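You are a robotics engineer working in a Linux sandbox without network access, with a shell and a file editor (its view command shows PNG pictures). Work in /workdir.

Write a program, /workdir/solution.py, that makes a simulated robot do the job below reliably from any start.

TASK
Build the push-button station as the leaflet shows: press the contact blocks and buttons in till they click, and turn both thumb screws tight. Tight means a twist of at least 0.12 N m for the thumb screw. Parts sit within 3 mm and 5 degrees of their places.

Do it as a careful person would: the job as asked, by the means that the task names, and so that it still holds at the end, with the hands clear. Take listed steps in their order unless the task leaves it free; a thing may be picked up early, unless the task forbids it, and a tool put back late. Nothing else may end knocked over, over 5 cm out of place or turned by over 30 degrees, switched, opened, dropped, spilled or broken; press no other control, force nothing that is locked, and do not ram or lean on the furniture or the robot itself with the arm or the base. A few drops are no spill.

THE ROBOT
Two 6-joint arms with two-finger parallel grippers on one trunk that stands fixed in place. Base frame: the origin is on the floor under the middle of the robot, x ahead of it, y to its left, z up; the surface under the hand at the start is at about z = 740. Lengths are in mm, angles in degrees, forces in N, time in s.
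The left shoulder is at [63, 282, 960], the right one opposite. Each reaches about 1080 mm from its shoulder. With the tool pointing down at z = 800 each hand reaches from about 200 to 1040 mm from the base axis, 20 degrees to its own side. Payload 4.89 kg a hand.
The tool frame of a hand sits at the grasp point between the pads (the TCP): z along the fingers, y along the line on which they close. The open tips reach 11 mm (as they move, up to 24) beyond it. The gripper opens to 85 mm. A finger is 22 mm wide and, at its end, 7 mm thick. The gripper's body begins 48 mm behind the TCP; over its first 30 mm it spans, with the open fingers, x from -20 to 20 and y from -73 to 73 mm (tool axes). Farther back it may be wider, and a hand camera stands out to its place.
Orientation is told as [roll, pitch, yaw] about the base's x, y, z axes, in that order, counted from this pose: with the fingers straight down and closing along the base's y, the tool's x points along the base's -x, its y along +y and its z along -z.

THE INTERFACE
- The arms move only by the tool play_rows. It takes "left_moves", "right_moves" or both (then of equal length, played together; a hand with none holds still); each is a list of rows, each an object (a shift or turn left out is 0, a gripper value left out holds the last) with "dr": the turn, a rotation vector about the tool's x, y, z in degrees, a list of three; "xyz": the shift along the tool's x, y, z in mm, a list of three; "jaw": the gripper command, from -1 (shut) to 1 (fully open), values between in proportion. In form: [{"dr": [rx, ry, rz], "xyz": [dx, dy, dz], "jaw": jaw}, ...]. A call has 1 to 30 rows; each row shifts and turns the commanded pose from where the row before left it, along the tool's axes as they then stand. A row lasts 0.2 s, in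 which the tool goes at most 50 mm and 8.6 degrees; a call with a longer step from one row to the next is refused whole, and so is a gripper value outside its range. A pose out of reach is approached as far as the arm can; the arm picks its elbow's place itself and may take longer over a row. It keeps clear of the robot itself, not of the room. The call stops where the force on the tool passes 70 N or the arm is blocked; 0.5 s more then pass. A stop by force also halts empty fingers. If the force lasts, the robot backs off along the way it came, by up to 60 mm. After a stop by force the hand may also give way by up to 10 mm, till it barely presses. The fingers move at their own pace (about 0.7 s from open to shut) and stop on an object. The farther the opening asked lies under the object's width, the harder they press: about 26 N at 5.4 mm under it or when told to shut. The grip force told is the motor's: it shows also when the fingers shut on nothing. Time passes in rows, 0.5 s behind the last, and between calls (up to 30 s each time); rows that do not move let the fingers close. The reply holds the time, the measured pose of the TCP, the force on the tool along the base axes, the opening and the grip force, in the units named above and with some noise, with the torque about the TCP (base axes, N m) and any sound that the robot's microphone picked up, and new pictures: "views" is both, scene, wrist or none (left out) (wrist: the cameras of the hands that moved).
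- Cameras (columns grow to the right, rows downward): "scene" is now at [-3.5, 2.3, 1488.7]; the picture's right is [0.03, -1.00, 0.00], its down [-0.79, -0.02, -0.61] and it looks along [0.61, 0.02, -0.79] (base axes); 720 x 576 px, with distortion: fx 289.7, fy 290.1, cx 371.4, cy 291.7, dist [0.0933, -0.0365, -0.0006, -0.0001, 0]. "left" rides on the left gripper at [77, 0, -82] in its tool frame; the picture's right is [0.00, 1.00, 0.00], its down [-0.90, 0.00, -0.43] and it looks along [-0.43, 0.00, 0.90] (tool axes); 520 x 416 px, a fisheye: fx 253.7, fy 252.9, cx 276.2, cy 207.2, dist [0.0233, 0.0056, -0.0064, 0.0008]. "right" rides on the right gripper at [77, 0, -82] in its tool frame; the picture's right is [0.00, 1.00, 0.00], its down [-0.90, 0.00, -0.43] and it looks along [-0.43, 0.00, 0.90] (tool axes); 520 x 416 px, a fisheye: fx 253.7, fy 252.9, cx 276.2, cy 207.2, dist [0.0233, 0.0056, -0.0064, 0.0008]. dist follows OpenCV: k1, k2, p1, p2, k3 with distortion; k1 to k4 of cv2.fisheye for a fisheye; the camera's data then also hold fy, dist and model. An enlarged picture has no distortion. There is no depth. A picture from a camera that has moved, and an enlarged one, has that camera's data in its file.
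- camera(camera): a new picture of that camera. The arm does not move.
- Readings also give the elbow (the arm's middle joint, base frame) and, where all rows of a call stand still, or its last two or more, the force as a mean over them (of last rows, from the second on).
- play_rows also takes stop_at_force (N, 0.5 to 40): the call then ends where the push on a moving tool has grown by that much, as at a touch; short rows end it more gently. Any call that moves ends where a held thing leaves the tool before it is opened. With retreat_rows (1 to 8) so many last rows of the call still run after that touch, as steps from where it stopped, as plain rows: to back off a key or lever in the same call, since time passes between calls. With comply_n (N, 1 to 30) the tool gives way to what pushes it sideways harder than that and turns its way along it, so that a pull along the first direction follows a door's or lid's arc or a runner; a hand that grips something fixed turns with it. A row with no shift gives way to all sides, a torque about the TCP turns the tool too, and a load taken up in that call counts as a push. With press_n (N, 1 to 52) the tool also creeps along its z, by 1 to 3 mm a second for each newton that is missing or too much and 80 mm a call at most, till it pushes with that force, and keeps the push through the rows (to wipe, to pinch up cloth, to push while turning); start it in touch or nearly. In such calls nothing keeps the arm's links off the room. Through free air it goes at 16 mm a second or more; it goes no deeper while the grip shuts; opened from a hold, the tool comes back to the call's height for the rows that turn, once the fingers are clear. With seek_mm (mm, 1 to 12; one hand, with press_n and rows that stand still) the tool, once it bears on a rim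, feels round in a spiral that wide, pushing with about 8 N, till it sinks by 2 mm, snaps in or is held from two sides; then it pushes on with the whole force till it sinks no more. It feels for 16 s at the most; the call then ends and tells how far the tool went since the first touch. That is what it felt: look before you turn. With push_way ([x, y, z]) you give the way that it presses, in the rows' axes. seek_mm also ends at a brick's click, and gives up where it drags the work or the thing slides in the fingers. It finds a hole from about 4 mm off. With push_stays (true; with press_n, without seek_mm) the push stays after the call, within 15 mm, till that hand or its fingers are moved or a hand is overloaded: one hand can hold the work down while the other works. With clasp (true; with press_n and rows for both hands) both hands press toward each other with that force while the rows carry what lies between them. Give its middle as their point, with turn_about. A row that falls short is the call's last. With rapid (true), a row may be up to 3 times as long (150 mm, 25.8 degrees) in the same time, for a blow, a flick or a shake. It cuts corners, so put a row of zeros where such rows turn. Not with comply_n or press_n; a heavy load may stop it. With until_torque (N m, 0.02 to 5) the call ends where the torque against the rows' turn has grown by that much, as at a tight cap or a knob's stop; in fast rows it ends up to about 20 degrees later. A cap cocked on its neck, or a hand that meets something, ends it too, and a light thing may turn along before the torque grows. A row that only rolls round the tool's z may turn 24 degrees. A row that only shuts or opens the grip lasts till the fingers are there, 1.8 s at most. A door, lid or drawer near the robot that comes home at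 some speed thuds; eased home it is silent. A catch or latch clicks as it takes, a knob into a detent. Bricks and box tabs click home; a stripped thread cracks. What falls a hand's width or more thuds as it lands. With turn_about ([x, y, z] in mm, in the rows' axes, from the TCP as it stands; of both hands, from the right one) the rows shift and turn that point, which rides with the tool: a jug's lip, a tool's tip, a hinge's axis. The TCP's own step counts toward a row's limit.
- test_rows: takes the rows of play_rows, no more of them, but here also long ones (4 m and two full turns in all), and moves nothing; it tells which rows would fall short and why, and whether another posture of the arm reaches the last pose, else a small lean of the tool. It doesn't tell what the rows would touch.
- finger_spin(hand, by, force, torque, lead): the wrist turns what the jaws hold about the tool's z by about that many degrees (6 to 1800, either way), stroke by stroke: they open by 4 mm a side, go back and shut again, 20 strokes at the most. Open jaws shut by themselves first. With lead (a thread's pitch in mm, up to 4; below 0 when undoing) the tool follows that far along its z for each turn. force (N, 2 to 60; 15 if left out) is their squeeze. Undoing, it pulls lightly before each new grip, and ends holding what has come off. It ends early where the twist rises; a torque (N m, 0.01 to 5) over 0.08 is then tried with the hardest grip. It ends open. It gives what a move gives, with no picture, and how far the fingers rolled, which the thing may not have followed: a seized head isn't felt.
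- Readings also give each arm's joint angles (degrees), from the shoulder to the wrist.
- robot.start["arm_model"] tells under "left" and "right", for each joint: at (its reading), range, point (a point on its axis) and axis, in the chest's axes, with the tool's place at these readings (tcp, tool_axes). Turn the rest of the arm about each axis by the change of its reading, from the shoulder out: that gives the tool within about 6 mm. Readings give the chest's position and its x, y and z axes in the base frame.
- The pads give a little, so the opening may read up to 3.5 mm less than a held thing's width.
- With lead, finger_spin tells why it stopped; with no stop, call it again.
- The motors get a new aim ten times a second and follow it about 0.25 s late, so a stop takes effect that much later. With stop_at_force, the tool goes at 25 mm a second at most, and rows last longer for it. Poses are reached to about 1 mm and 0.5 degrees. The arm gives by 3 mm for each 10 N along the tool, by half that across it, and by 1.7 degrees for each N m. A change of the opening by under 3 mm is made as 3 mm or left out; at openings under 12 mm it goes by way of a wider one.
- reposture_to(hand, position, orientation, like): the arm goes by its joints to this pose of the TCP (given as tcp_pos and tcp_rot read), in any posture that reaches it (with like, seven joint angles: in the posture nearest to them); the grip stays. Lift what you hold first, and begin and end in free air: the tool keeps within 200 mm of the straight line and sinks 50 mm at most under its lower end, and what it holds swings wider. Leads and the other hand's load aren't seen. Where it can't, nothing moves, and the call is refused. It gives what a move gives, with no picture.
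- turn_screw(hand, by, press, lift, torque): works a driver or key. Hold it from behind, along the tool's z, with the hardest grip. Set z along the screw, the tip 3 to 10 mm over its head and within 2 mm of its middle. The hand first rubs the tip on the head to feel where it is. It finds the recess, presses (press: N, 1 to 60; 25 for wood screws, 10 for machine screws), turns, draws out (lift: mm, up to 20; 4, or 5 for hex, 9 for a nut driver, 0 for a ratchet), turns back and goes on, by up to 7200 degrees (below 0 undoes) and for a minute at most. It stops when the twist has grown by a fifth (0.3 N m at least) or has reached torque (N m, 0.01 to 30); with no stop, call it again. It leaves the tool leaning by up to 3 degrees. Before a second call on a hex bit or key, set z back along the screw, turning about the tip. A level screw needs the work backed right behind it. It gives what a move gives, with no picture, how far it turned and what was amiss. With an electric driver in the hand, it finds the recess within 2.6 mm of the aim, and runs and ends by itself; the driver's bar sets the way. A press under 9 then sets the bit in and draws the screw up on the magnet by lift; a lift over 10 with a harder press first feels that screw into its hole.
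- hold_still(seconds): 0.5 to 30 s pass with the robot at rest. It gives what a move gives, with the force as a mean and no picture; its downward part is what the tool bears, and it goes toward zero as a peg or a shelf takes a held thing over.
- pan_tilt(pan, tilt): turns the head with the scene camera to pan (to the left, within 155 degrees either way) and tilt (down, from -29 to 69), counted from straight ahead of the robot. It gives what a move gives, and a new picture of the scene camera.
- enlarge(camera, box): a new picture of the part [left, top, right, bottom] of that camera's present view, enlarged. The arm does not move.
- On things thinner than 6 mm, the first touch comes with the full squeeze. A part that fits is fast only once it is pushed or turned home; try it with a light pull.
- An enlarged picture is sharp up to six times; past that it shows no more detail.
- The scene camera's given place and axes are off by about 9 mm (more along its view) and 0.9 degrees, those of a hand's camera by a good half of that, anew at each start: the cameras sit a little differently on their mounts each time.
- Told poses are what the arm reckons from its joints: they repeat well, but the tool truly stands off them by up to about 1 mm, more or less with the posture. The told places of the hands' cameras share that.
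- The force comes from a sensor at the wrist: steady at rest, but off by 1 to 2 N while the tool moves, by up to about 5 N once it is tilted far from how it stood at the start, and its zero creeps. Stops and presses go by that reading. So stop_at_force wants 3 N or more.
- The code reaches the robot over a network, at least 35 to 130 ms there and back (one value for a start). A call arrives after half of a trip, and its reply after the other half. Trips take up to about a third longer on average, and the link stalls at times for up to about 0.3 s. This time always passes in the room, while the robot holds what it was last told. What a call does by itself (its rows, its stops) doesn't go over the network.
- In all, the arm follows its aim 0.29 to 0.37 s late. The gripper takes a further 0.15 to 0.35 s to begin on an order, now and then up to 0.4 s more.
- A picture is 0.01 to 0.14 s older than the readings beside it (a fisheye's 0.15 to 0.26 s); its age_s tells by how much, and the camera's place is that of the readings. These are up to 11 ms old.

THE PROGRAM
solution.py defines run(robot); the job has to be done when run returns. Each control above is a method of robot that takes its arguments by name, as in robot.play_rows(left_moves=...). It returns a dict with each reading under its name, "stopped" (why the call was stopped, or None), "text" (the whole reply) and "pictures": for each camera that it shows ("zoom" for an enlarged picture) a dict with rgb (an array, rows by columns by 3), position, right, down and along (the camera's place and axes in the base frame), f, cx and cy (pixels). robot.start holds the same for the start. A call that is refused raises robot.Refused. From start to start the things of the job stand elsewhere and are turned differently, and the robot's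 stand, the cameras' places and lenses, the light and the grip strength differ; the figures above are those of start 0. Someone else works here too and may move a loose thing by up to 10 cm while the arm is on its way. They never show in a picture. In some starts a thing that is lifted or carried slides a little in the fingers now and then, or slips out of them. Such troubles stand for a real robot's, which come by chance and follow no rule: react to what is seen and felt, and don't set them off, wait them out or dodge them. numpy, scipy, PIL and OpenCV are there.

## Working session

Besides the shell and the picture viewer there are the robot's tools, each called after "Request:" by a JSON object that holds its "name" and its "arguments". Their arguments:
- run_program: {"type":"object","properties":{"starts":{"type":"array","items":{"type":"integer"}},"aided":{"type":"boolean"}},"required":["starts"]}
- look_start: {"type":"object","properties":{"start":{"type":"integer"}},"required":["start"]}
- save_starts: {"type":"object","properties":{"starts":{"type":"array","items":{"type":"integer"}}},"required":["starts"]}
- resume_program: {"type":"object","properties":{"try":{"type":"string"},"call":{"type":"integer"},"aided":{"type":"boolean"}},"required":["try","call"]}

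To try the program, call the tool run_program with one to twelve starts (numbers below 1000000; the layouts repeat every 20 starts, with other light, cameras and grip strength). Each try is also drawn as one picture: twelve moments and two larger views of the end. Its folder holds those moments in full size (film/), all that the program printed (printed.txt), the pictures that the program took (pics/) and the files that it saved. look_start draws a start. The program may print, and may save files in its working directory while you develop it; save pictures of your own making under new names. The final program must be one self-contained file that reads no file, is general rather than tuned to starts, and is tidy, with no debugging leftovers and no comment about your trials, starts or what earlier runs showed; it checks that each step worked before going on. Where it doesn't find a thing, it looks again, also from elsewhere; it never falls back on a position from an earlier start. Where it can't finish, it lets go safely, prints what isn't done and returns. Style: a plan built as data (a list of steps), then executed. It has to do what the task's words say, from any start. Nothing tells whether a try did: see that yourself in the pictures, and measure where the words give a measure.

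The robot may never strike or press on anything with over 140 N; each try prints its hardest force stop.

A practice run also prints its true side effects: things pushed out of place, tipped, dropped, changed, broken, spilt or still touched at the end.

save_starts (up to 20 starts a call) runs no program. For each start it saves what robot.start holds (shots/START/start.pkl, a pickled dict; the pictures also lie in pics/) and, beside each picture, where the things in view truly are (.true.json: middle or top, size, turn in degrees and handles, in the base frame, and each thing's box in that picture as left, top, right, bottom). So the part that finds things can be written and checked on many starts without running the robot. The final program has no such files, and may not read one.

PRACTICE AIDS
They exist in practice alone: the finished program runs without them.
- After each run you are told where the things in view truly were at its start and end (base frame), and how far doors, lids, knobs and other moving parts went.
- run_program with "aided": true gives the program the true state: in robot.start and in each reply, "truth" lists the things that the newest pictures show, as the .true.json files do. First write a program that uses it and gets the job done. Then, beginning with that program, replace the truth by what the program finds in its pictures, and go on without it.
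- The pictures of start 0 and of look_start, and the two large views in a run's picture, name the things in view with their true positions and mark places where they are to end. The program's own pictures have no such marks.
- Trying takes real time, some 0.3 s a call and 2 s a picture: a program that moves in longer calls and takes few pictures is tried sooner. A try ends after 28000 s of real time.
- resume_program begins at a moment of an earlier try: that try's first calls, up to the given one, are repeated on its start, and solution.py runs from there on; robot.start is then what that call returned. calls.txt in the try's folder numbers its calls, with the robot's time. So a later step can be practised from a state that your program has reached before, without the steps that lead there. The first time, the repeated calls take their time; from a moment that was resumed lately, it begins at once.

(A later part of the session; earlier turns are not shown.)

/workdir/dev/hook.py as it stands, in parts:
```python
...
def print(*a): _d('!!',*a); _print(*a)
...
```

Request:
{"name": "run_program", "arguments": {"starts": [72,73,74,75,76,77,78,79,80,83,86,89]}}

```text
start 72: the program ran to its end; ended at 1118 s after 431 calls; force stops 0; side effects: none; picture: runs/036_start72/film.png
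truly, at the start (base frame, mm): station base middle [596.0, 116.0, 762.0], turned -79.0 degrees; station lid middle [702.0, 38.0, 753.0], turned 91.0 degrees; contact block middle [471.0, 11.0, 747.0], turned -134.0 degrees; push button middle [495.0, 180.0, 756.0], turned -13.0 degrees; contact block middle [510.0, 301.0, 747.0], turned -34.0 degrees; push button middle [498.0, -115.0, 756.0], turned -171.0 degrees; contact block middle [445.0, 124.0, 747.0], turned 38.0 degrees; push button middle [411.0, -232.0, 756.0], turned -6.0 degrees; contact block middle [454.0, 302.0, 747.0], turned 103.0 degrees; mushroom button middle [540.0, -212.0, 762.0], turned -8.0 degrees; thumb screw middle [576.0, 357.0, 759.0], turned 104.0 degrees; thumb screw middle [588.0, 309.0, 759.0], turned 104.0 degrees; screw stand middle [582.0, 333.0, 750.0], turned -76.0 degrees; shipping label middle [663.0, -480.0, 815.0], turned -90.0 degrees; leaflet middle [867.0, 84.0, 873.0], turned -92.0 degrees; label feeder middle [701.0, -480.0, 777.0], turned -90.0 degrees
truly, at the end (base frame, mm): station base middle [591.0, 113.0, 762.0], turned -78.0 degrees; station lid middle [593.0, 105.0, 775.0], turned -78.0 degrees; contact block middle [588.0, 126.0, 758.0], turned 102.0 degrees; push button middle [580.0, 167.0, 791.0], turned -51.0 degrees; contact block middle [597.0, 85.0, 758.0], turned 102.0 degrees; push button middle [588.0, 126.0, 791.0], turned -106.0 degrees; contact block middle [579.0, 167.0, 758.0], turned 102.0 degrees; push button middle [597.0, 84.0, 791.0], turned -13.0 degrees; contact block middle [606.0, 44.0, 758.0], turned 102.0 degrees; mushroom button middle [606.0, 43.0, 796.0], turned -77.0 degrees; thumb screw middle [614.0, 5.0, 787.0], turned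 92.0 degrees; thumb screw middle [571.0, 205.0, 787.0], turned 99.0 degrees
white button: the white button is not where it was seen
The station is built.

start 73: the program ran to its end; ended at 1043 s after 390 calls; force stops 0; side effects: none; picture: runs/036_start73/film.png
truly, at the start (base frame, mm): station base middle [599.0, 39.0, 762.0], turned 76.0 degrees; station lid middle [721.0, 131.0, 753.0], turned -83.0 degrees; contact block middle [736.0, 341.0, 747.0], turned 127.0 degrees; push button middle [732.0, -69.0, 756.0], turned 166.0 degrees; contact block middle [394.0, 421.0, 747.0], turned -10.0 degrees; push button middle [485.0, -153.0, 756.0], turned -7.0 degrees; contact block middle [537.0, 223.0, 747.0], turned 173.0 degrees; push button middle [653.0, -172.0, 756.0], turned 2.0 degrees; contact block middle [529.0, 338.0, 747.0], turned -9.0 degrees; mushroom button middle [520.0, -301.0, 762.0], turned -125.0 degrees; thumb screw middle [631.0, 350.0, 759.0], turned 84.0 degrees; thumb screw middle [626.0, 300.0, 759.0], turned 84.0 degrees; screw stand middle [629.0, 325.0, 750.0], turned -96.0 degrees; leaflet middle [892.0, 67.0, 873.0], turned -94.0 degrees; shipping label middle [663.0, -480.0, 815.0], turned -90.0 degrees; wrist camera middle [553.0, -470.0, 758.0], turned -86.0 degrees
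truly, at the end (base frame, mm): station base middle [598.0, 34.0, 762.0], turned 75.0 degrees; station lid middle [601.0, 42.0, 775.0], turned 75.0 degrees; contact block middle [595.0, 22.0, 758.0], turned 76.0 degrees; push button middle [584.0, -19.0, 791.0], turned -151.0 degrees; contact block middle [606.0, 62.0, 758.0], turned 75.0 degrees; push button middle [595.0, 22.0, 791.0], turned 33.0 degrees; contact block middle [584.0, -19.0, 758.0], turned 75.0 degrees; push button middle [606.0, 62.0, 791.0], turned 44.0 degrees; contact block middle [617.0, 103.0, 758.0], turned 75.0 degrees; mushroom button middle [617.0, 103.0, 796.0], turned -64.0 degrees; thumb screw middle [627.0, 141.0, 787.0], turned 43.0 degrees; thumb screw middle [574.0, -56.0, 787.0], turned 52.0 degrees
The station is built.

start 74: the program ran to its end; ended at 1099 s after 404 calls; force stops 0; side effects: none; picture: runs/036_start74/film.png
truly, at the start (base frame, mm): station base middle [507.0, 60.0, 762.0], turned -102.0 degrees; station lid middle [636.0, 46.0, 753.0], turned -90.0 degrees; contact block middle [480.0, 285.0, 747.0], turned -64.0 degrees; push button middle [381.0, -158.0, 756.0], turned -76.0 degrees; contact block middle [339.0, 442.0, 747.0], turned 172.0 degrees; push button middle [549.0, -141.0, 756.0], turned -127.0 degrees; contact block middle [465.0, 349.0, 747.0], turned 63.0 degrees; push button middle [376.0, 19.0, 756.0], turned 13.0 degrees; contact block middle [311.0, 208.0, 747.0], turned 163.0 degrees; mushroom button middle [397.0, -267.0, 762.0], turned -32.0 degrees; thumb screw middle [632.0, 360.0, 759.0], turned 104.0 degrees; thumb screw middle [644.0, 312.0, 759.0], turned 104.0 degrees; screw stand middle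 [638.0, 336.0, 750.0], turned -76.0 degrees; shipping label middle [563.0, -480.0, 815.0], turned -90.0 degrees; label feeder middle [601.0, -480.0, 777.0], turned -90.0 degrees; leaflet middle [795.0, 47.0, 873.0], turned -95.0 degrees
truly, at the end (base frame, mm): station base middle [493.0, 49.0, 762.0], turned -103.0 degrees; station lid middle [491.0, 40.0, 775.0], turned -103.0 degrees; contact block middle [505.0, 102.0, 758.0], turned 78.0 degrees; push button middle [505.0, 102.0, 791.0], turned -38.0 degrees; contact block middle [486.0, 20.0, 758.0], turned 77.0 degrees; push button middle [496.0, 61.0, 791.0], turned -92.0 degrees; contact block middle [496.0, 61.0, 758.0], turned 77.0 degrees; push button middle [486.0, 20.0, 791.0], turned 56.0 degrees; contact block middle [477.0, -21.0, 758.0], turned 78.0 degrees; mushroom button middle [476.0, -21.0, 796.0], turned 24.0 degrees; thumb screw middle [468.0, -59.0, 787.0], turned 64.0 degrees; thumb screw middle [514.0, 140.0, 787.0], turned 71.0 degrees
first green contact block: the green block did not go in
The station is built.

start 75: the program ran to its end; ended at 1294 s after 510 calls; force stops 0; side effects: none; picture: runs/036_start75/film.png
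truly, at the start (base frame, mm): station base middle [308.0, -69.0, 762.0], turned -82.0 degrees; station lid middle [549.0, -13.0, 753.0], turned -79.0 degrees; contact block middle [405.0, 164.0, 747.0], turned 127.0 degrees; push button middle [356.0, -317.0, 756.0], turned 176.0 degrees; contact block middle [608.0, 257.0, 747.0], turned 165.0 degrees; push button middle [407.0, -91.0, 756.0], turned -118.0 degrees; contact block middle [328.0, 101.0, 747.0], turned 121.0 degrees; push button middle [489.0, -382.0, 756.0], turned -15.0 degrees; contact block middle [254.0, 178.0, 747.0], turned -3.0 degrees; mushroom button middle [354.0, -247.0, 762.0], turned 141.0 degrees; thumb screw middle [436.0, 299.0, 759.0], turned 76.0 degrees; thumb screw middle [425.0, 251.0, 759.0], turned 76.0 degrees; shipping label middle [513.0, -580.0, 815.0], turned -90.0 degrees; leaflet middle [771.0, -21.0, 873.0], turned -89.0 degrees; label feeder middle [551.0, -580.0, 777.0], turned -90.0 degrees; wrist camera middle [403.0, -570.0, 758.0], turned -86.0 degrees
truly, at the end (base frame, mm): station base middle [303.0, -69.0, 762.0], turned -86.0 degrees; station lid middle [303.0, -78.0, 775.0], turned -86.0 degrees; contact block middle [302.0, -57.0, 758.0], turned 94.0 degrees; push button middle [298.0, -15.0, 791.0], turned 112.0 degrees; contact block middle [305.0, -99.0, 758.0], turned 94.0 degrees; push button middle [301.0, -57.0, 791.0], turned -164.0 degrees; contact block middle [299.0, -15.0, 758.0], turned 94.0 degrees; push button middle [305.0, -99.0, 791.0], turned 9.0 degrees; contact block middle [308.0, -141.0, 758.0], turned 94.0 degrees; mushroom button middle [308.0, -140.0, 796.0], turned -163.0 degrees; thumb screw middle [311.0, -180.0,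 787.0], turned 61.0 degrees; thumb screw middle [296.0, 24.0, 787.0], turned 63.0 degrees
second green contact block: the green block slipped out of the left hand
second green contact block: the green block has been moved
second green contact block: the green block slipped out of the right hand
white button: the white button slipped out of the right hand
The station is built.

start 76: the program ran to its end; ended at 1274 s after 487 calls; force stops 0; side effects: none; picture: runs/036_start76/film.png
truly, at the start (base frame, mm): station base middle [514.0, 26.0, 762.0], turned -88.0 degrees; station lid middle [656.0, -9.0, 753.0], turned -98.0 degrees; contact block middle [675.0, 251.0, 747.0], turned -117.0 degrees; push button middle [511.0, -367.0, 756.0], turned 117.0 degrees; contact block middle [607.0, 197.0, 747.0], turned -174.0 degrees; push button middle [604.0, -260.0, 756.0], turned 123.0 degrees; contact block middle [401.0, 235.0, 747.0], turned -60.0 degrees; push button middle [430.0, 55.0, 756.0], turned 43.0 degrees; contact block middle [375.0, 110.0, 747.0], turned -91.0 degrees; mushroom button middle [391.0, -135.0, 762.0], turned -77.0 degrees; thumb screw middle [516.0, 255.0, 759.0], turned 98.0 degrees; thumb screw middle [523.0, 205.0, 759.0], turned 98.0 degrees; screw stand middle [519.0, 230.0, 750.0], turned -82.0 degrees; shipping label middle [613.0, -530.0, 815.0], turned -90.0 degrees; label feeder middle [651.0, -530.0, 777.0], turned -90.0 degrees; leaflet middle [836.0, -44.0, 873.0], turned -83.0 degrees
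truly, at the end (base frame, mm): station base middle [503.0, 17.0, 762.0], turned -89.0 degrees; station lid middle [503.0, 8.0, 775.0], turned -89.0 degrees; contact block middle [504.0, -12.0, 758.0], turned 92.0 degrees; push button middle [503.0, 71.0, 791.0], turned 68.0 degrees; contact block middle [503.0, 72.0, 758.0], turned 91.0 degrees; push button middle [503.0, 29.0, 791.0], turned 63.0 degrees; contact block middle [503.0, 30.0, 758.0], turned 91.0 degrees; push button middle [504.0, -13.0, 791.0], turned 89.0 degrees; contact block middle [504.0, -54.0, 758.0], turned 91.0 degrees; mushroom button middle [504.0, -55.0, 796.0], turned -117.0 degrees; thumb screw middle [505.0, -93.0, 787.0], turned 77.0 degrees; thumb screw middle [502.0, 111.0, 787.0], turned 93.0 degrees
first green contact block: the green block slipped out of the left hand
first green contact block: the fingers met 0 mm instead of the green block
lid: the lid did not go in
white button: the white button slipped out of the left hand
The station is built.

start 77: the program ran to its end; ended at 1171 s after 426 calls; force stops 0; side effects: none; picture: runs/036_start77/film.png
truly, at the start (base frame, mm): station base middle [512.0, 38.0, 762.0], turned -93.0 degrees; station lid middle [635.0, -9.0, 753.0], turned -107.0 degrees; contact block middle [417.0, -46.0, 747.0], turned 147.0 degrees; push button middle [459.0, -335.0, 756.0], turned -44.0 degrees; contact block middle [446.0, 295.0, 747.0], turned -127.0 degrees; push button middle [481.0, -222.0, 756.0], turned -51.0 degrees; contact block middle [380.0, 368.0, 747.0], turned -3.0 degrees; push button middle [422.0, -259.0, 756.0], turned -160.0 degrees; contact block middle [565.0, 402.0, 747.0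], turned -49.0 degrees; mushroom button middle [337.0, 81.0, 762.0], turned -160.0 degrees; thumb screw middle [619.0, 284.0, 759.0], turned 88.0 degrees; thumb screw middle [618.0, 234.0, 759.0], turned 88.0 degrees; screw stand middle [618.0, 259.0, 750.0], turned -92.0 degrees; shipping label middle [613.0, -530.0, 815.0], turned -90.0 degrees; leaflet middle [863.0, 81.0, 873.0], turned -88.0 degrees; label feeder middle [651.0, -530.0, 777.0], turned -90.0 degrees
truly, at the end (base frame, mm): station base middle [510.0, 37.0, 762.0], turned -93.0 degrees; station lid middle [510.0, 29.0, 775.0], turned -93.0 degrees; contact block middle [513.0, 91.0, 758.0], turned -93.0 degrees; push button middle [513.0, 92.0, 791.0], turned -110.0 degrees; contact block middle [511.0, 49.0, 758.0], turned 87.0 degrees; push button middle [511.0, 50.0, 791.0], turned 6.0 degrees; contact block middle [508.0, 7.0, 758.0], turned 86.0 degrees; push button middle [508.0, 8.0, 791.0], turned -97.0 degrees; contact block middle [506.0, -34.0, 758.0], turned 87.0 degrees; mushroom button middle [506.0, -34.0, 796.0], turned -105.0 degrees; thumb screw middle [504.0, -73.0, 787.0], turned 63.0 degrees; thumb screw middle [515.0, 130.0, 787.0], turned 70.0 degrees
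lid: the lid has been moved
The station is built.

start 78: the program ran to its end; ended at 1053 s after 402 calls; force stops 0; side effects: none; picture: runs/036_start78/film.png
truly, at the start (base frame, mm): station base middle [422.0, -171.0, 762.0], turned 91.0 degrees; station lid middle [527.0, 28.0, 753.0], turned 173.0 degrees; contact block middle [639.0, 233.0, 747.0], turned -131.0 degrees; push button middle [530.0, -360.0, 756.0], turned -8.0 degrees; contact block middle [734.0, 263.0, 747.0], turned 71.0 degrees; push button middle [527.0, -424.0, 756.0], turned -11.0 degrees; contact block middle [506.0, -71.0, 747.0], turned 173.0 degrees; push button middle [509.0, -212.0, 756.0], turned 3.0 degrees; contact block middle [520.0, 268.0, 747.0], turned 120.0 degrees; mushroom button middle [617.0, -417.0, 762.0], turned 170.0 degrees; thumb screw middle [726.0, 156.0, 759.0], turned 89.0 degrees; thumb screw middle [725.0, 106.0, 759.0], turned 89.0 degrees; stick box middle [490.0, -525.0, 754.0], turned -90.0 degrees; sensor box middle [490.0, -618.0, 758.0], turned -90.0 degrees; wrist camera middle [603.0, -570.0, 758.0], turned -86.0 degrees; shipping label middle [713.0, -580.0, 815.0], turned -90.0 degrees
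truly, at the end (base frame, mm): station base middle [423.0, -170.0, 762.0], turned 91.0 degrees; station lid middle [422.0, -161.0, 775.0], turned 91.0 degrees; contact block middle [423.0, -183.0, 758.0], turned 90.0 degrees; push button middle [423.0, -224.0, 791.0], turned -70.0 degrees; contact block middle [422.0, -141.0, 758.0], turned 91.0 degrees; push button middle [423.0, -182.0, 791.0], turned -60.0 degrees; contact block middle [423.0, -225.0, 758.0], turned -89.0 degrees; push button middle [422.0, -140.0, 791.0], turned 60.0 degrees; contact block middle [421.0, -99.0, 758.0], turned 90.0 degrees; mushroom button middle [421.0, -98.0, 796.0], turned 115.0 degrees; thumb screw middle [421.0, -60.0, 787.0], turned 74.0 degrees; thumb screw middle [424.0, -264.0, 787.0], turned 90.0 degrees
The station is built.

start 79: the program ran to its end; ended at 1023 s after 407 calls; force stops 0; side effects: none; picture: runs/036_start79/film.png
truly, at the start (base frame, mm): station base middle [370.0, -55.0, 762.0], turned -173.0 degrees; station lid middle [512.0, 110.0, 753.0], turned 168.0 degrees; contact block middle [359.0, 36.0, 747.0], turned -15.0 degrees; push button middle [340.0, -243.0, 756.0], turned 55.0 degrees; contact block middle [482.0, 204.0, 747.0], turned 104.0 degrees; push button middle [568.0, -231.0, 756.0], turned 50.0 degrees; contact block middle [443.0, 292.0, 747.0], turned -151.0 degrees; push button middle [492.0, -143.0, 756.0], turned 51.0 degrees; contact block middle [342.0, 161.0, 747.0], turned 152.0 degrees; mushroom button middle [447.0, -215.0, 762.0], turned -140.0 degrees; thumb screw middle [514.0, 310.0, 759.0], turned 93.0 degrees; thumb screw middle [516.0, 260.0, 759.0], turned 93.0 degrees;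 screw stand middle [515.0, 285.0, 750.0], turned -87.0 degrees; leaflet middle [763.0, -24.0, 873.0], turned -87.0 degrees; shipping label middle [513.0, -530.0, 815.0], turned -90.0 degrees; label feeder middle [551.0, -530.0, 777.0], turned -90.0 degrees
truly, at the end (base frame, mm): station base middle [364.0, -51.0, 762.0], turned -172.0 degrees; station lid middle [356.0, -52.0, 775.0], turned -173.0 degrees; contact block middle [418.0, -44.0, 758.0], turned 8.0 degrees; push button middle [418.0, -44.0, 791.0], turned 61.0 degrees; contact block middle [376.0, -50.0, 758.0], turned 8.0 degrees; push button middle [377.0, -49.0, 791.0], turned 52.0 degrees; contact block middle [335.0, -55.0, 758.0], turned 7.0 degrees; push button middle [335.0, -55.0, 791.0], turned 46.0 degrees; contact block middle [293.0, -61.0, 758.0], turned 8.0 degrees; mushroom button middle [294.0, -60.0, 796.0], turned -132.0 degrees; thumb screw middle [255.0, -66.0, 787.0], turned 81.0 degrees; thumb screw middle [457.0, -39.0, 787.0], turned 87.0 degrees
red contact block: the red block did not go in
The station is built.

start 80: the program ran to its end; ended at 1056 s after 408 calls; force stops 0; side effects: none; picture: runs/036_start80/film.png
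truly, at the start (base frame, mm): station base middle [569.0, 43.0, 762.0], turned 98.0 degrees; station lid middle [722.0, -23.0, 753.0], turned 63.0 degrees; contact block middle [398.0, 67.0, 747.0], turned 76.0 degrees; push button middle [483.0, 2.0, 756.0], turned 165.0 degrees; contact block middle [390.0, 140.0, 747.0], turned 94.0 degrees; push button middle [593.0, -217.0, 756.0], turned -136.0 degrees; contact block middle [532.0, 277.0, 747.0], turned -151.0 degrees; push button middle [699.0, -268.0, 756.0], turned 133.0 degrees; contact block middle [444.0, 257.0, 747.0], turned 6.0 degrees; mushroom button middle [450.0, -248.0, 762.0], turned -17.0 degrees; thumb screw middle [769.0, 222.0, 759.0], turned 100.0 degrees; thumb screw middle [777.0, 173.0, 759.0], turned 100.0 degrees; screw stand middle [773.0, 198.0, 750.0], turned -80.0 degrees
truly, at the end (base frame, mm): station base middle [563.0, 36.0, 762.0], turned 98.0 degrees; station lid middle [563.0, 44.0, 775.0], turned 98.0 degrees; contact block middle [571.0, -18.0, 758.0], turned 98.0 degrees; push button middle [571.0, -18.0, 791.0], turned 108.0 degrees; contact block middle [565.0, 24.0, 758.0], turned 97.0 degrees; push button middle [566.0, 23.0, 791.0], turned 164.0 degrees; contact block middle [559.0, 65.0, 758.0], turned 98.0 degrees; push button middle [560.0, 65.0, 791.0], turned 71.0 degrees; contact block middle [554.0, 107.0, 758.0], turned 98.0 degrees; mushroom button middle [554.0, 106.0, 796.0], turned -81.0 degrees; thumb screw middle [548.0, 145.0, 787.0], turned 87.0 degrees; thumb screw middle [576.0, -57.0, 787.0], turned 103.0 degrees
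The station is built.

start 83: the program ran to its end; ended at 1108 s after 438 calls; force stops 0; side effects: none; picture: runs/036_start83/film.png
truly, at the start (base frame, mm): station base middle [601.0, -58.0, 762.0], turned -174.0 degrees; station lid middle [642.0, -261.0, 753.0], turned 164.0 degrees; contact block middle [482.0, 333.0, 747.0], turned -106.0 degrees; push button middle [417.0, -201.0, 756.0], turned -40.0 degrees; contact block middle [661.0, 173.0, 747.0], turned 52.0 degrees; push button middle [418.0, -106.0, 756.0], turned 174.0 degrees; contact block middle [482.0, 116.0, 747.0], turned -173.0 degrees; push button middle [431.0, -52.0, 756.0], turned 83.0 degrees; contact block middle [735.0, 94.0, 747.0], turned -104.0 degrees; mushroom button middle [396.0, -394.0, 762.0], turned 27.0 degrees; thumb screw middle [644.0, 95.0, 759.0], turned 119.0 degrees; thumb screw middle [668.0, 51.0, 759.0], turned 119.0 degrees; shipping label middle [663.0, -630.0, 815.0], turned -90.0 degrees; stick box middle [440.0, -575.0, 754.0], turned -90.0 degrees; screw stand middle [656.0, 73.0, 750.0], turned -61.0 degrees; wrist camera middle [553.0, -620.0, 758.0], turned -86.0 degrees
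truly, at the end (base frame, mm): station base middle [601.0, -59.0, 762.0], turned -174.0 degrees; station lid middle [592.0, -60.0, 775.0], turned -174.0 degrees; contact block middle [572.0, -62.0, 758.0], turned 6.0 degrees; push button middle [655.0, -54.0, 791.0], turned -48.0 degrees; contact block middle [613.0, -58.0, 758.0], turned 6.0 degrees; push button middle [613.0, -58.0, 791.0], turned 177.0 degrees; contact block middle [655.0, -53.0, 758.0], turned 6.0 degrees; push button middle [571.0, -62.0, 791.0], turned 85.0 degrees; contact block middle [530.0, -66.0, 758.0], turned 6.0 degrees; mushroom button middle [530.0, -66.0, 796.0], turned 94.0 degrees; thumb screw middle [491.0, -70.0, 787.0], turned 75.0 degrees; thumb screw middle [694.0, -50.0, 787.0], turned 76.0 degrees
mushroom button: the mushroom button slipped out of the right hand
The station is built.

start 86: the program ran to its end; ended at 1205 s after 454 calls; force stops 0; side effects: none; picture: runs/036_start86/film.png
truly, at the start (base frame, mm): station base middle [708.0, -278.0, 762.0], turned 174.0 degrees; station lid middle [701.0, -93.0, 753.0], turned 83.0 degrees; contact block middle [548.0, 12.0, 747.0], turned 73.0 degrees; push button middle [465.0, -146.0, 756.0], turned -95.0 degrees; contact block middle [513.0, 271.0, 747.0], turned 109.0 degrees; push button middle [658.0, -366.0, 756.0], turned -116.0 degrees; contact block middle [686.0, 79.0, 747.0], turned 61.0 degrees; push button middle [584.0, -88.0, 756.0], turned -96.0 degrees; contact block middle [590.0, 304.0, 747.0], turned -13.0 degrees; mushroom button middle [544.0, -425.0, 762.0], turned 109.0 degrees; thumb screw middle [724.0, 216.0, 759.0], turned 91.0 degrees; thumb screw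 middle [724.0, 166.0, 759.0], turned 91.0 degrees; stick box middle [490.0, -525.0, 754.0], turned -90.0 degrees; sensor box middle [490.0, -618.0, 758.0], turned -90.0 degrees; wrist camera middle [603.0, -570.0, 758.0], turned -86.0 degrees; screw stand middle [724.0, 191.0, 750.0], turned -89.0 degrees
truly, at the end (base frame, mm): station base middle [701.0, -274.0, 762.0], turned 173.0 degrees; station lid middle [693.0, -272.0, 775.0], turned 173.0 degrees; contact block middle [755.0, -280.0, 758.0], turned 173.0 degrees; push button middle [756.0, -280.0, 791.0], turned -98.0 degrees; contact block middle [672.0, -270.0, 758.0], turned 173.0 degrees; push button middle [714.0, -275.0, 791.0], turned -117.0 degrees; contact block middle [714.0, -275.0, 758.0], turned 173.0 degrees; push button middle [672.0, -270.0, 791.0], turned -97.0 degrees; contact block middle [630.0, -265.0, 758.0], turned 172.0 degrees; mushroom button middle [631.0, -265.0, 796.0], turned 101.0 degrees; thumb screw middle [592.0, -260.0, 787.0], turned 68.0 degrees; thumb screw middle [794.0, -285.0, 787.0], turned 74.0 degrees
third green contact block: the green block slipped out of the right hand
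red contact block: the red block did not go in
The station is built.

start 89: the program ran to its end; ended at 1131 s after 428 calls; force stops 0; side effects: none; picture: runs/036_start89/film.png
truly, at the start (base frame, mm): station base middle [437.0, -8.0, 762.0], turned -80.0 degrees; station lid middle [629.0, 99.0, 753.0], turned 78.0 degrees; contact block middle [533.0, 185.0, 747.0], turned -56.0 degrees; push button middle [525.0, -16.0, 756.0], turned 131.0 degrees; contact block middle [541.0, 54.0, 747.0], turned 95.0 degrees; push button middle [621.0, -98.0, 756.0], turned -50.0 degrees; contact block middle [468.0, 296.0, 747.0], turned -161.0 degrees; push button middle [365.0, -302.0, 756.0], turned -111.0 degrees; contact block middle [391.0, 269.0, 747.0], turned 90.0 degrees; mushroom button middle [433.0, -209.0, 762.0], turned 147.0 degrees; thumb screw middle [525.0, 317.0, 759.0], turned 93.0 degrees; thumb screw middle [527.0, 267.0, 759.0], turned 93.0 degrees; screw stand middle [526.0, 292.0, 750.0], turned -87.0 degrees; shipping label middle [613.0, -480.0, 815.0], turned -90.0 degrees; label feeder middle [651.0, -480.0, 777.0], turned -90.0 degrees; leaflet middle [840.0, 171.0, 873.0], turned -98.0 degrees
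truly, at the end (base frame, mm): station base middle [435.0, -11.0, 762.0], turned -79.0 degrees; station lid middle [436.0, -20.0, 775.0], turned -79.0 degrees; contact block middle [432.0, 1.0, 758.0], turned 100.0 degrees; push button middle [425.0, 42.0, 791.0], turned 92.0 degrees; contact block middle [425.0, 42.0, 758.0], turned 101.0 degrees; push button middle [432.0, 1.0, 791.0], turned -78.0 degrees; contact block middle [440.0, -40.0, 758.0], turned 100.0 degrees; push button middle [440.0, -41.0, 791.0], turned -170.0 degrees; contact block middle [448.0, -82.0, 758.0], turned 101.0 degrees; mushroom button middle [448.0, -82.0, 796.0], turned -150.0 degrees; thumb screw middle [455.0, -120.0, 787.0], turned 89.0 degrees; thumb screw middle [418.0, 80.0, 787.0], turned 101.0 degrees
blue button: the blue button slipped out of the right hand
The station is built.
```

```bash
cd /workdir; ls runs/036_start72 runs/036_start72/film; grep -n finger_spin runs/036_start72/calls.txt | cut -c1-330; head -5 runs/036_start72/calls.txt | cut -c1-250; for d in runs/036_*; do echo $d snaps $(grep -c -i snap $d/calls.txt) pops $(grep -c -i "pop" $d/calls.txt) torque $(grep finger_spin $d/calls.txt | grep -c -i -E "torque asked|N m"); done
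```

```text
runs/036_start72:
calls.txt
film
film.png
pics
printed.txt
solution.py

runs/036_start72/film:
00_0s.png
01_47s.png
02_75s.png
03_114s.png
04_146s.png
05_206s.png
06_259s.png
07_371s.png
08_471s.png
09_832s.png
10_977s.png
11_1118s.png
245:245 550.6 s finger_spin
249:249 614.6 s finger_spin
251:251 649.1 s finger_spin
290:290 770.0 s finger_spin
292:292 832.3 s finger_spin
296:296 869.4 s finger_spin
1 1.1 s pan_tilt
2 4.2 s play_rows
3 7.3 s play_rows
4 7.4 s enlarge
5 7.5 s enlarge
runs/036_start72 snaps 0 pops 0 torque 0
runs/036_start73 snaps 0 pops 0 torque 0
runs/036_start74 snaps 0 pops 0 torque 0
runs/036_start75 snaps 0 pops 0 torque 0
runs/036_start76 snaps 0 pops 0 torque 0
runs/036_start77 snaps 0 pops 0 torque 0
runs/036_start78 snaps 0 pops 0 torque 0
runs/036_start79 snaps 0 pops 0 torque 0
runs/036_start80 snaps 0 pops 0 torque 0
runs/036_start83 snaps 0 pops 0 torque 0
runs/036_start86 snaps 0 pops 0 torque 0
runs/036_start89 snaps 0 pops 0 torque 0
```

View /workdir/runs/036_start76/film.png

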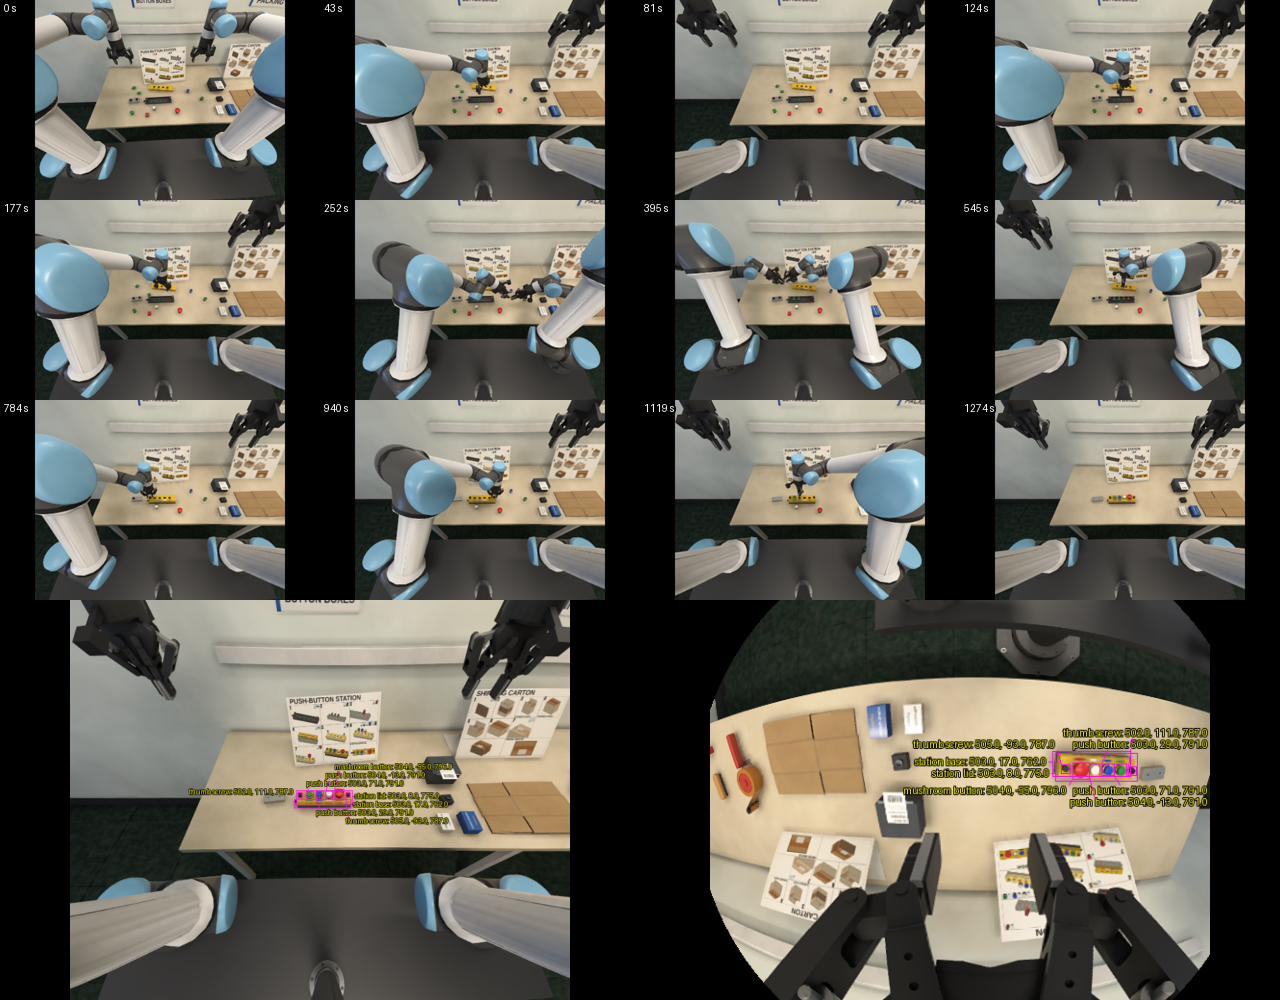

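```bash
cd /workdir; for d in runs/035_*; do echo $d snaps $(grep -c "'heard': '[^']*snap" $d/dbg.txt) pops $(grep -c "pop" $d/dbg.txt); done; grep -h finger_spin runs/035_*/dbg.txt | grep stopped | sed -E "s/.*'stopped': '([^']*)'.*/\1/" | sort | uniq -c; grep -h finger_spin runs/035_start61/dbg.txt | cut -c1-260; ls runs/036_start76/pics | tail -4
python3 - <<'E'
import glob,cv2,numpy as np
tiles=[]
for d in sorted(glob.glob('/workdir/runs/036_*')):
    f=sorted(glob.glob(d+'/film/*.png'))[-1]; im=cv2.imread(f)
    b,g,r=[im[...,i].astype(int) for i in range(3)]
    hsv=cv2.cvtColor(im,cv2.COLOR_BGR2HSV)
    m=((hsv[...,0]>20)&(hsv[...,0]<34)&(hsv[...,1]>150)&(hsv[...,2]>90)).astype(np.uint8)
    n,lab,st,c=cv2.connectedComponentsWithStats(cv2.dilate(m,np.ones((5,5))))
    k=1+np.argmax(st[1:,4]*(c[1:,1]>np.sort(c[1:,1][st[1:,4]>120])[-1]-25)); x,y=c[k].astype(int)
    t=cv2.resize(im[max(y-45,0):y+45,max(x-60,0):x+60],(400,300),interpolation=cv2.INTER_CUBIC)
    cv2.putText(t,d[-2:],(5,25),0,0.8,(0,0,255),2); tiles.append(t)
cv2.imwrite('/workdir/pics/end036.png',np.vstack([np.hstack(tiles[i:i+4]) for i in range(0,12,4)]))
E
```

```text
runs/035_start60 snaps 8 pops 0
runs/035_start61 snaps 8 pops 0
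runs/035_start62 snaps 8 pops 0
runs/035_start63 snaps 8 pops 0
runs/035_start64 snaps 8 pops 0
runs/035_start65 snaps 8 pops 0
runs/035_start66 snaps 8 pops 0
runs/035_start67 snaps 8 pops 0
runs/035_start68 snaps 8 pops 0
runs/035_start69 snaps 8 pops 0
runs/035_start70 snaps 8 pops 0
runs/035_start71 snaps 8 pops 0
      1 it turns too hard, or the strokes slip, at about 0.21 N m
     23 the twist at the wrist rose to the torque asked for
547 v38    finger_spin {'fingers rolled': 1040.0, 'strokes': 7}
610 v38    finger_spin {'fingers rolled': 900.0, 'strokes': 6}
647 v38    finger_spin {'stopped': 'the twist at the wrist rose to the torque asked for', 'fingers rolled': 226.0, 'strokes': 4}
765 v44    finger_spin {'fingers rolled': 1050.0, 'strokes': 7}
829 v44    finger_spin {'fingers rolled': 900.0, 'strokes': 6}
865 v44    finger_spin {'stopped': 'the twist at the wrist rose to the torque asked for', 'fingers rolled': 200.0, 'strokes': 4}
526_zoom.json
526_zoom.png
533_zoom.json
533_zoom.png
```

View /workdir/pics/end036.png

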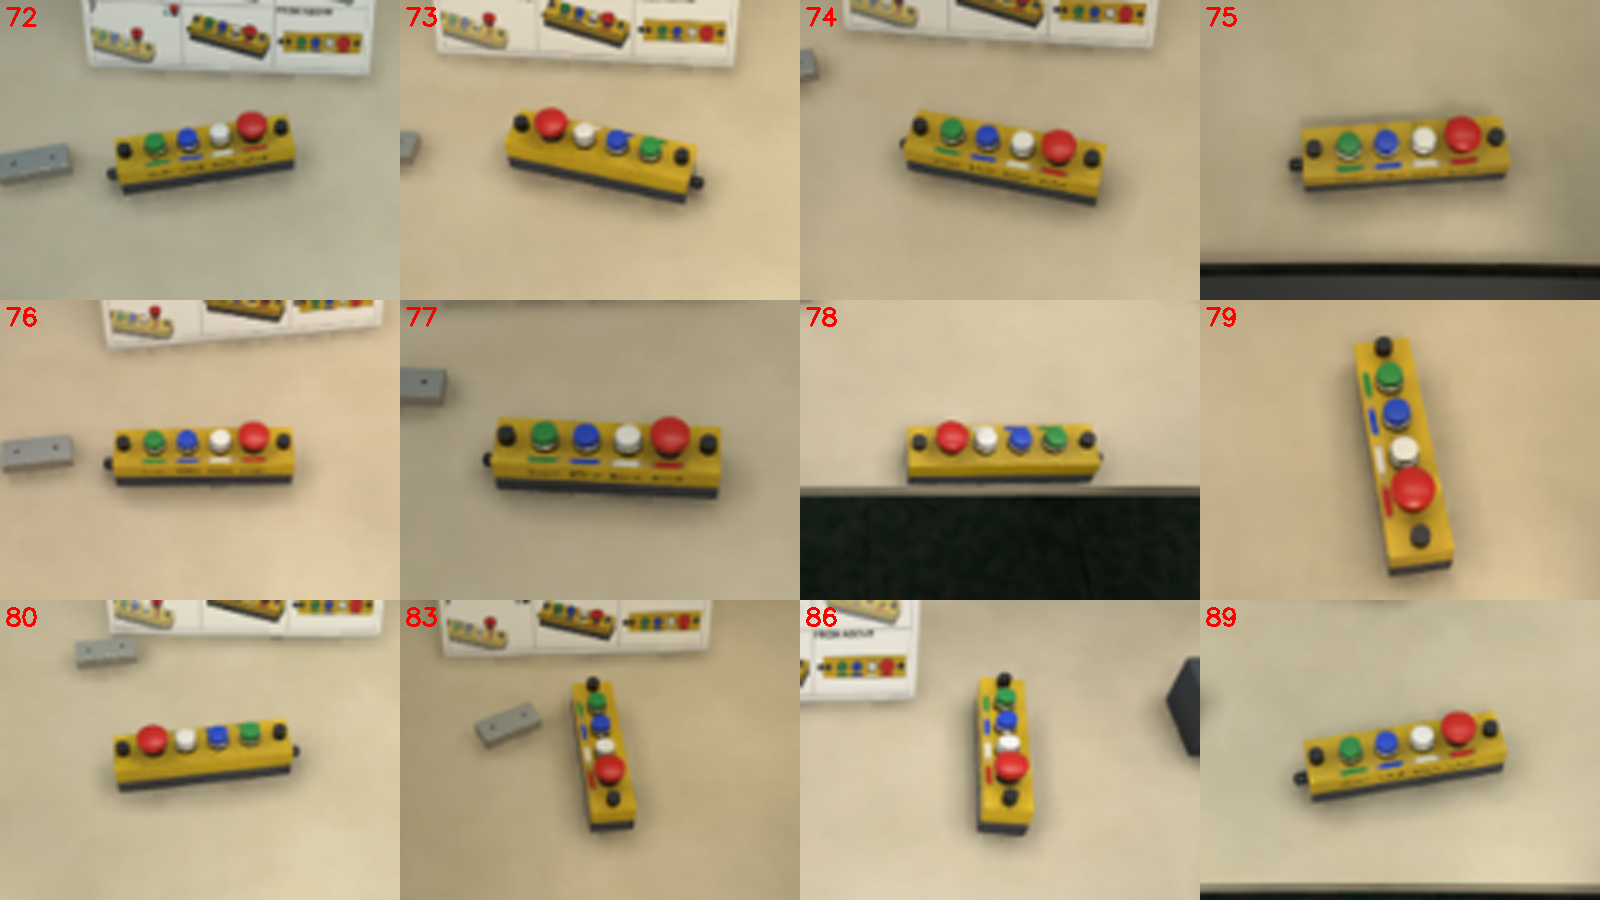

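```bash
cd /workdir; cat > dev/endcheck.py <<'E'
# endcheck.py < lines: start bx by yaw | lid xy | then xy of blocks(4) buttons(4) screws(2)
import sys,numpy as np
for l in sys.stdin:
    v=list(map(float,l.split())); s=int(v[0]); b=np.array(v[1:3]); yaw=v[3]; P=np.array(v[4:]).reshape(-1,2)
    best=None
    for d in np.linspace(-.5,.5,11):
        a=np.radians(yaw+d); u=np.array([np.cos(a),np.sin(a)]); c=b+8.5*u
        places=[c+x*u for x in (0,-63,-21,21,63,-102,102)]
        e=max(min(np.linalg.norm(p-q) for q in places) for p in P); best=e if best is None else min(best,e)
    print(s,len(P),'parts, worst offset %.1f mm'%best)
E
python3 dev/endcheck.py <<'E'
72 591 113 -78 593 105 588 126 580 167 597 85 588 126 579 167 597 84 606 44 606 43 614 5 571 205
73 598 34 75 601 42 595 22 584 -19 606 62 595 22 584 -19 606 62 617 103 617 103 627 141 574 -56
74 493 49 -103 491 40 505 102 505 102 486 20 496 61 496 61 486 20 477 -21 476 -21 468 -59 514 140
75 303 -69 -86 303 -78 302 -57 298 -15 305 -99 301 -57 299 -15 305 -99 308 -141 308 -140 311 -180 296 24
76 503 17 -89 503 8 504 -12 503 71 503 72 503 29 503 30 504 -13 504 -54 504 -55 505 -93 502 111
77 510 37 -93 510 29 513 91 513 92 511 49 511 50 508 7 508 8 506 -34 506 -34 504 -73 515 130
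78 423 -170 91 422 -161 423 -183 423 -224 422 -141 423 -182 423 -225 422 -140 421 -99 421 -98 421 -60 424 -264
79 364 -51 -172 356 -52 418 -44 418 -44 376 -50 377 -49 335 -55 335 -55 293 -61 294 -60 255 -66 457 -39
80 563 36 98 563 44 571 -18 571 -18 565 24 566 23 559 65 560 65 554 107 554 106 548 145 576 -57
83 601 -59 -174 592 -60 572 -62 655 -54 613 -58 613 -58 655 -53 571 -62 530 -66 530 -66 491 -70 694 -50
86 701 -274 173 693 -272 755 -280 756 -280 672 -270 714 -275 714 -275 672 -270 630 -265 631 -265 592 -260 794 -285
89 435 -11 -79 436 -20 432 1 425 42 425 42 432 1 440 -40 440 -41 448 -82 448 -82 455 -120 418 80
E
md5sum solution.py
```

```text
72 11 parts, worst offset 0.9 mm
73 11 parts, worst offset 0.8 mm
74 11 parts, worst offset 0.7 mm
75 11 parts, worst offset 1.1 mm
76 11 parts, worst offset 0.8 mm
77 11 parts, worst offset 0.7 mm
78 11 parts, worst offset 1.0 mm
79 11 parts, worst offset 0.9 mm
80 11 parts, worst offset 1.4 mm
83 11 parts, worst offset 0.6 mm
86 11 parts, worst offset 1.1 mm
89 11 parts, worst offset 1.1 mm
33ef7a2d738b5c329f9966f29ac2a5ce  solution.py
```

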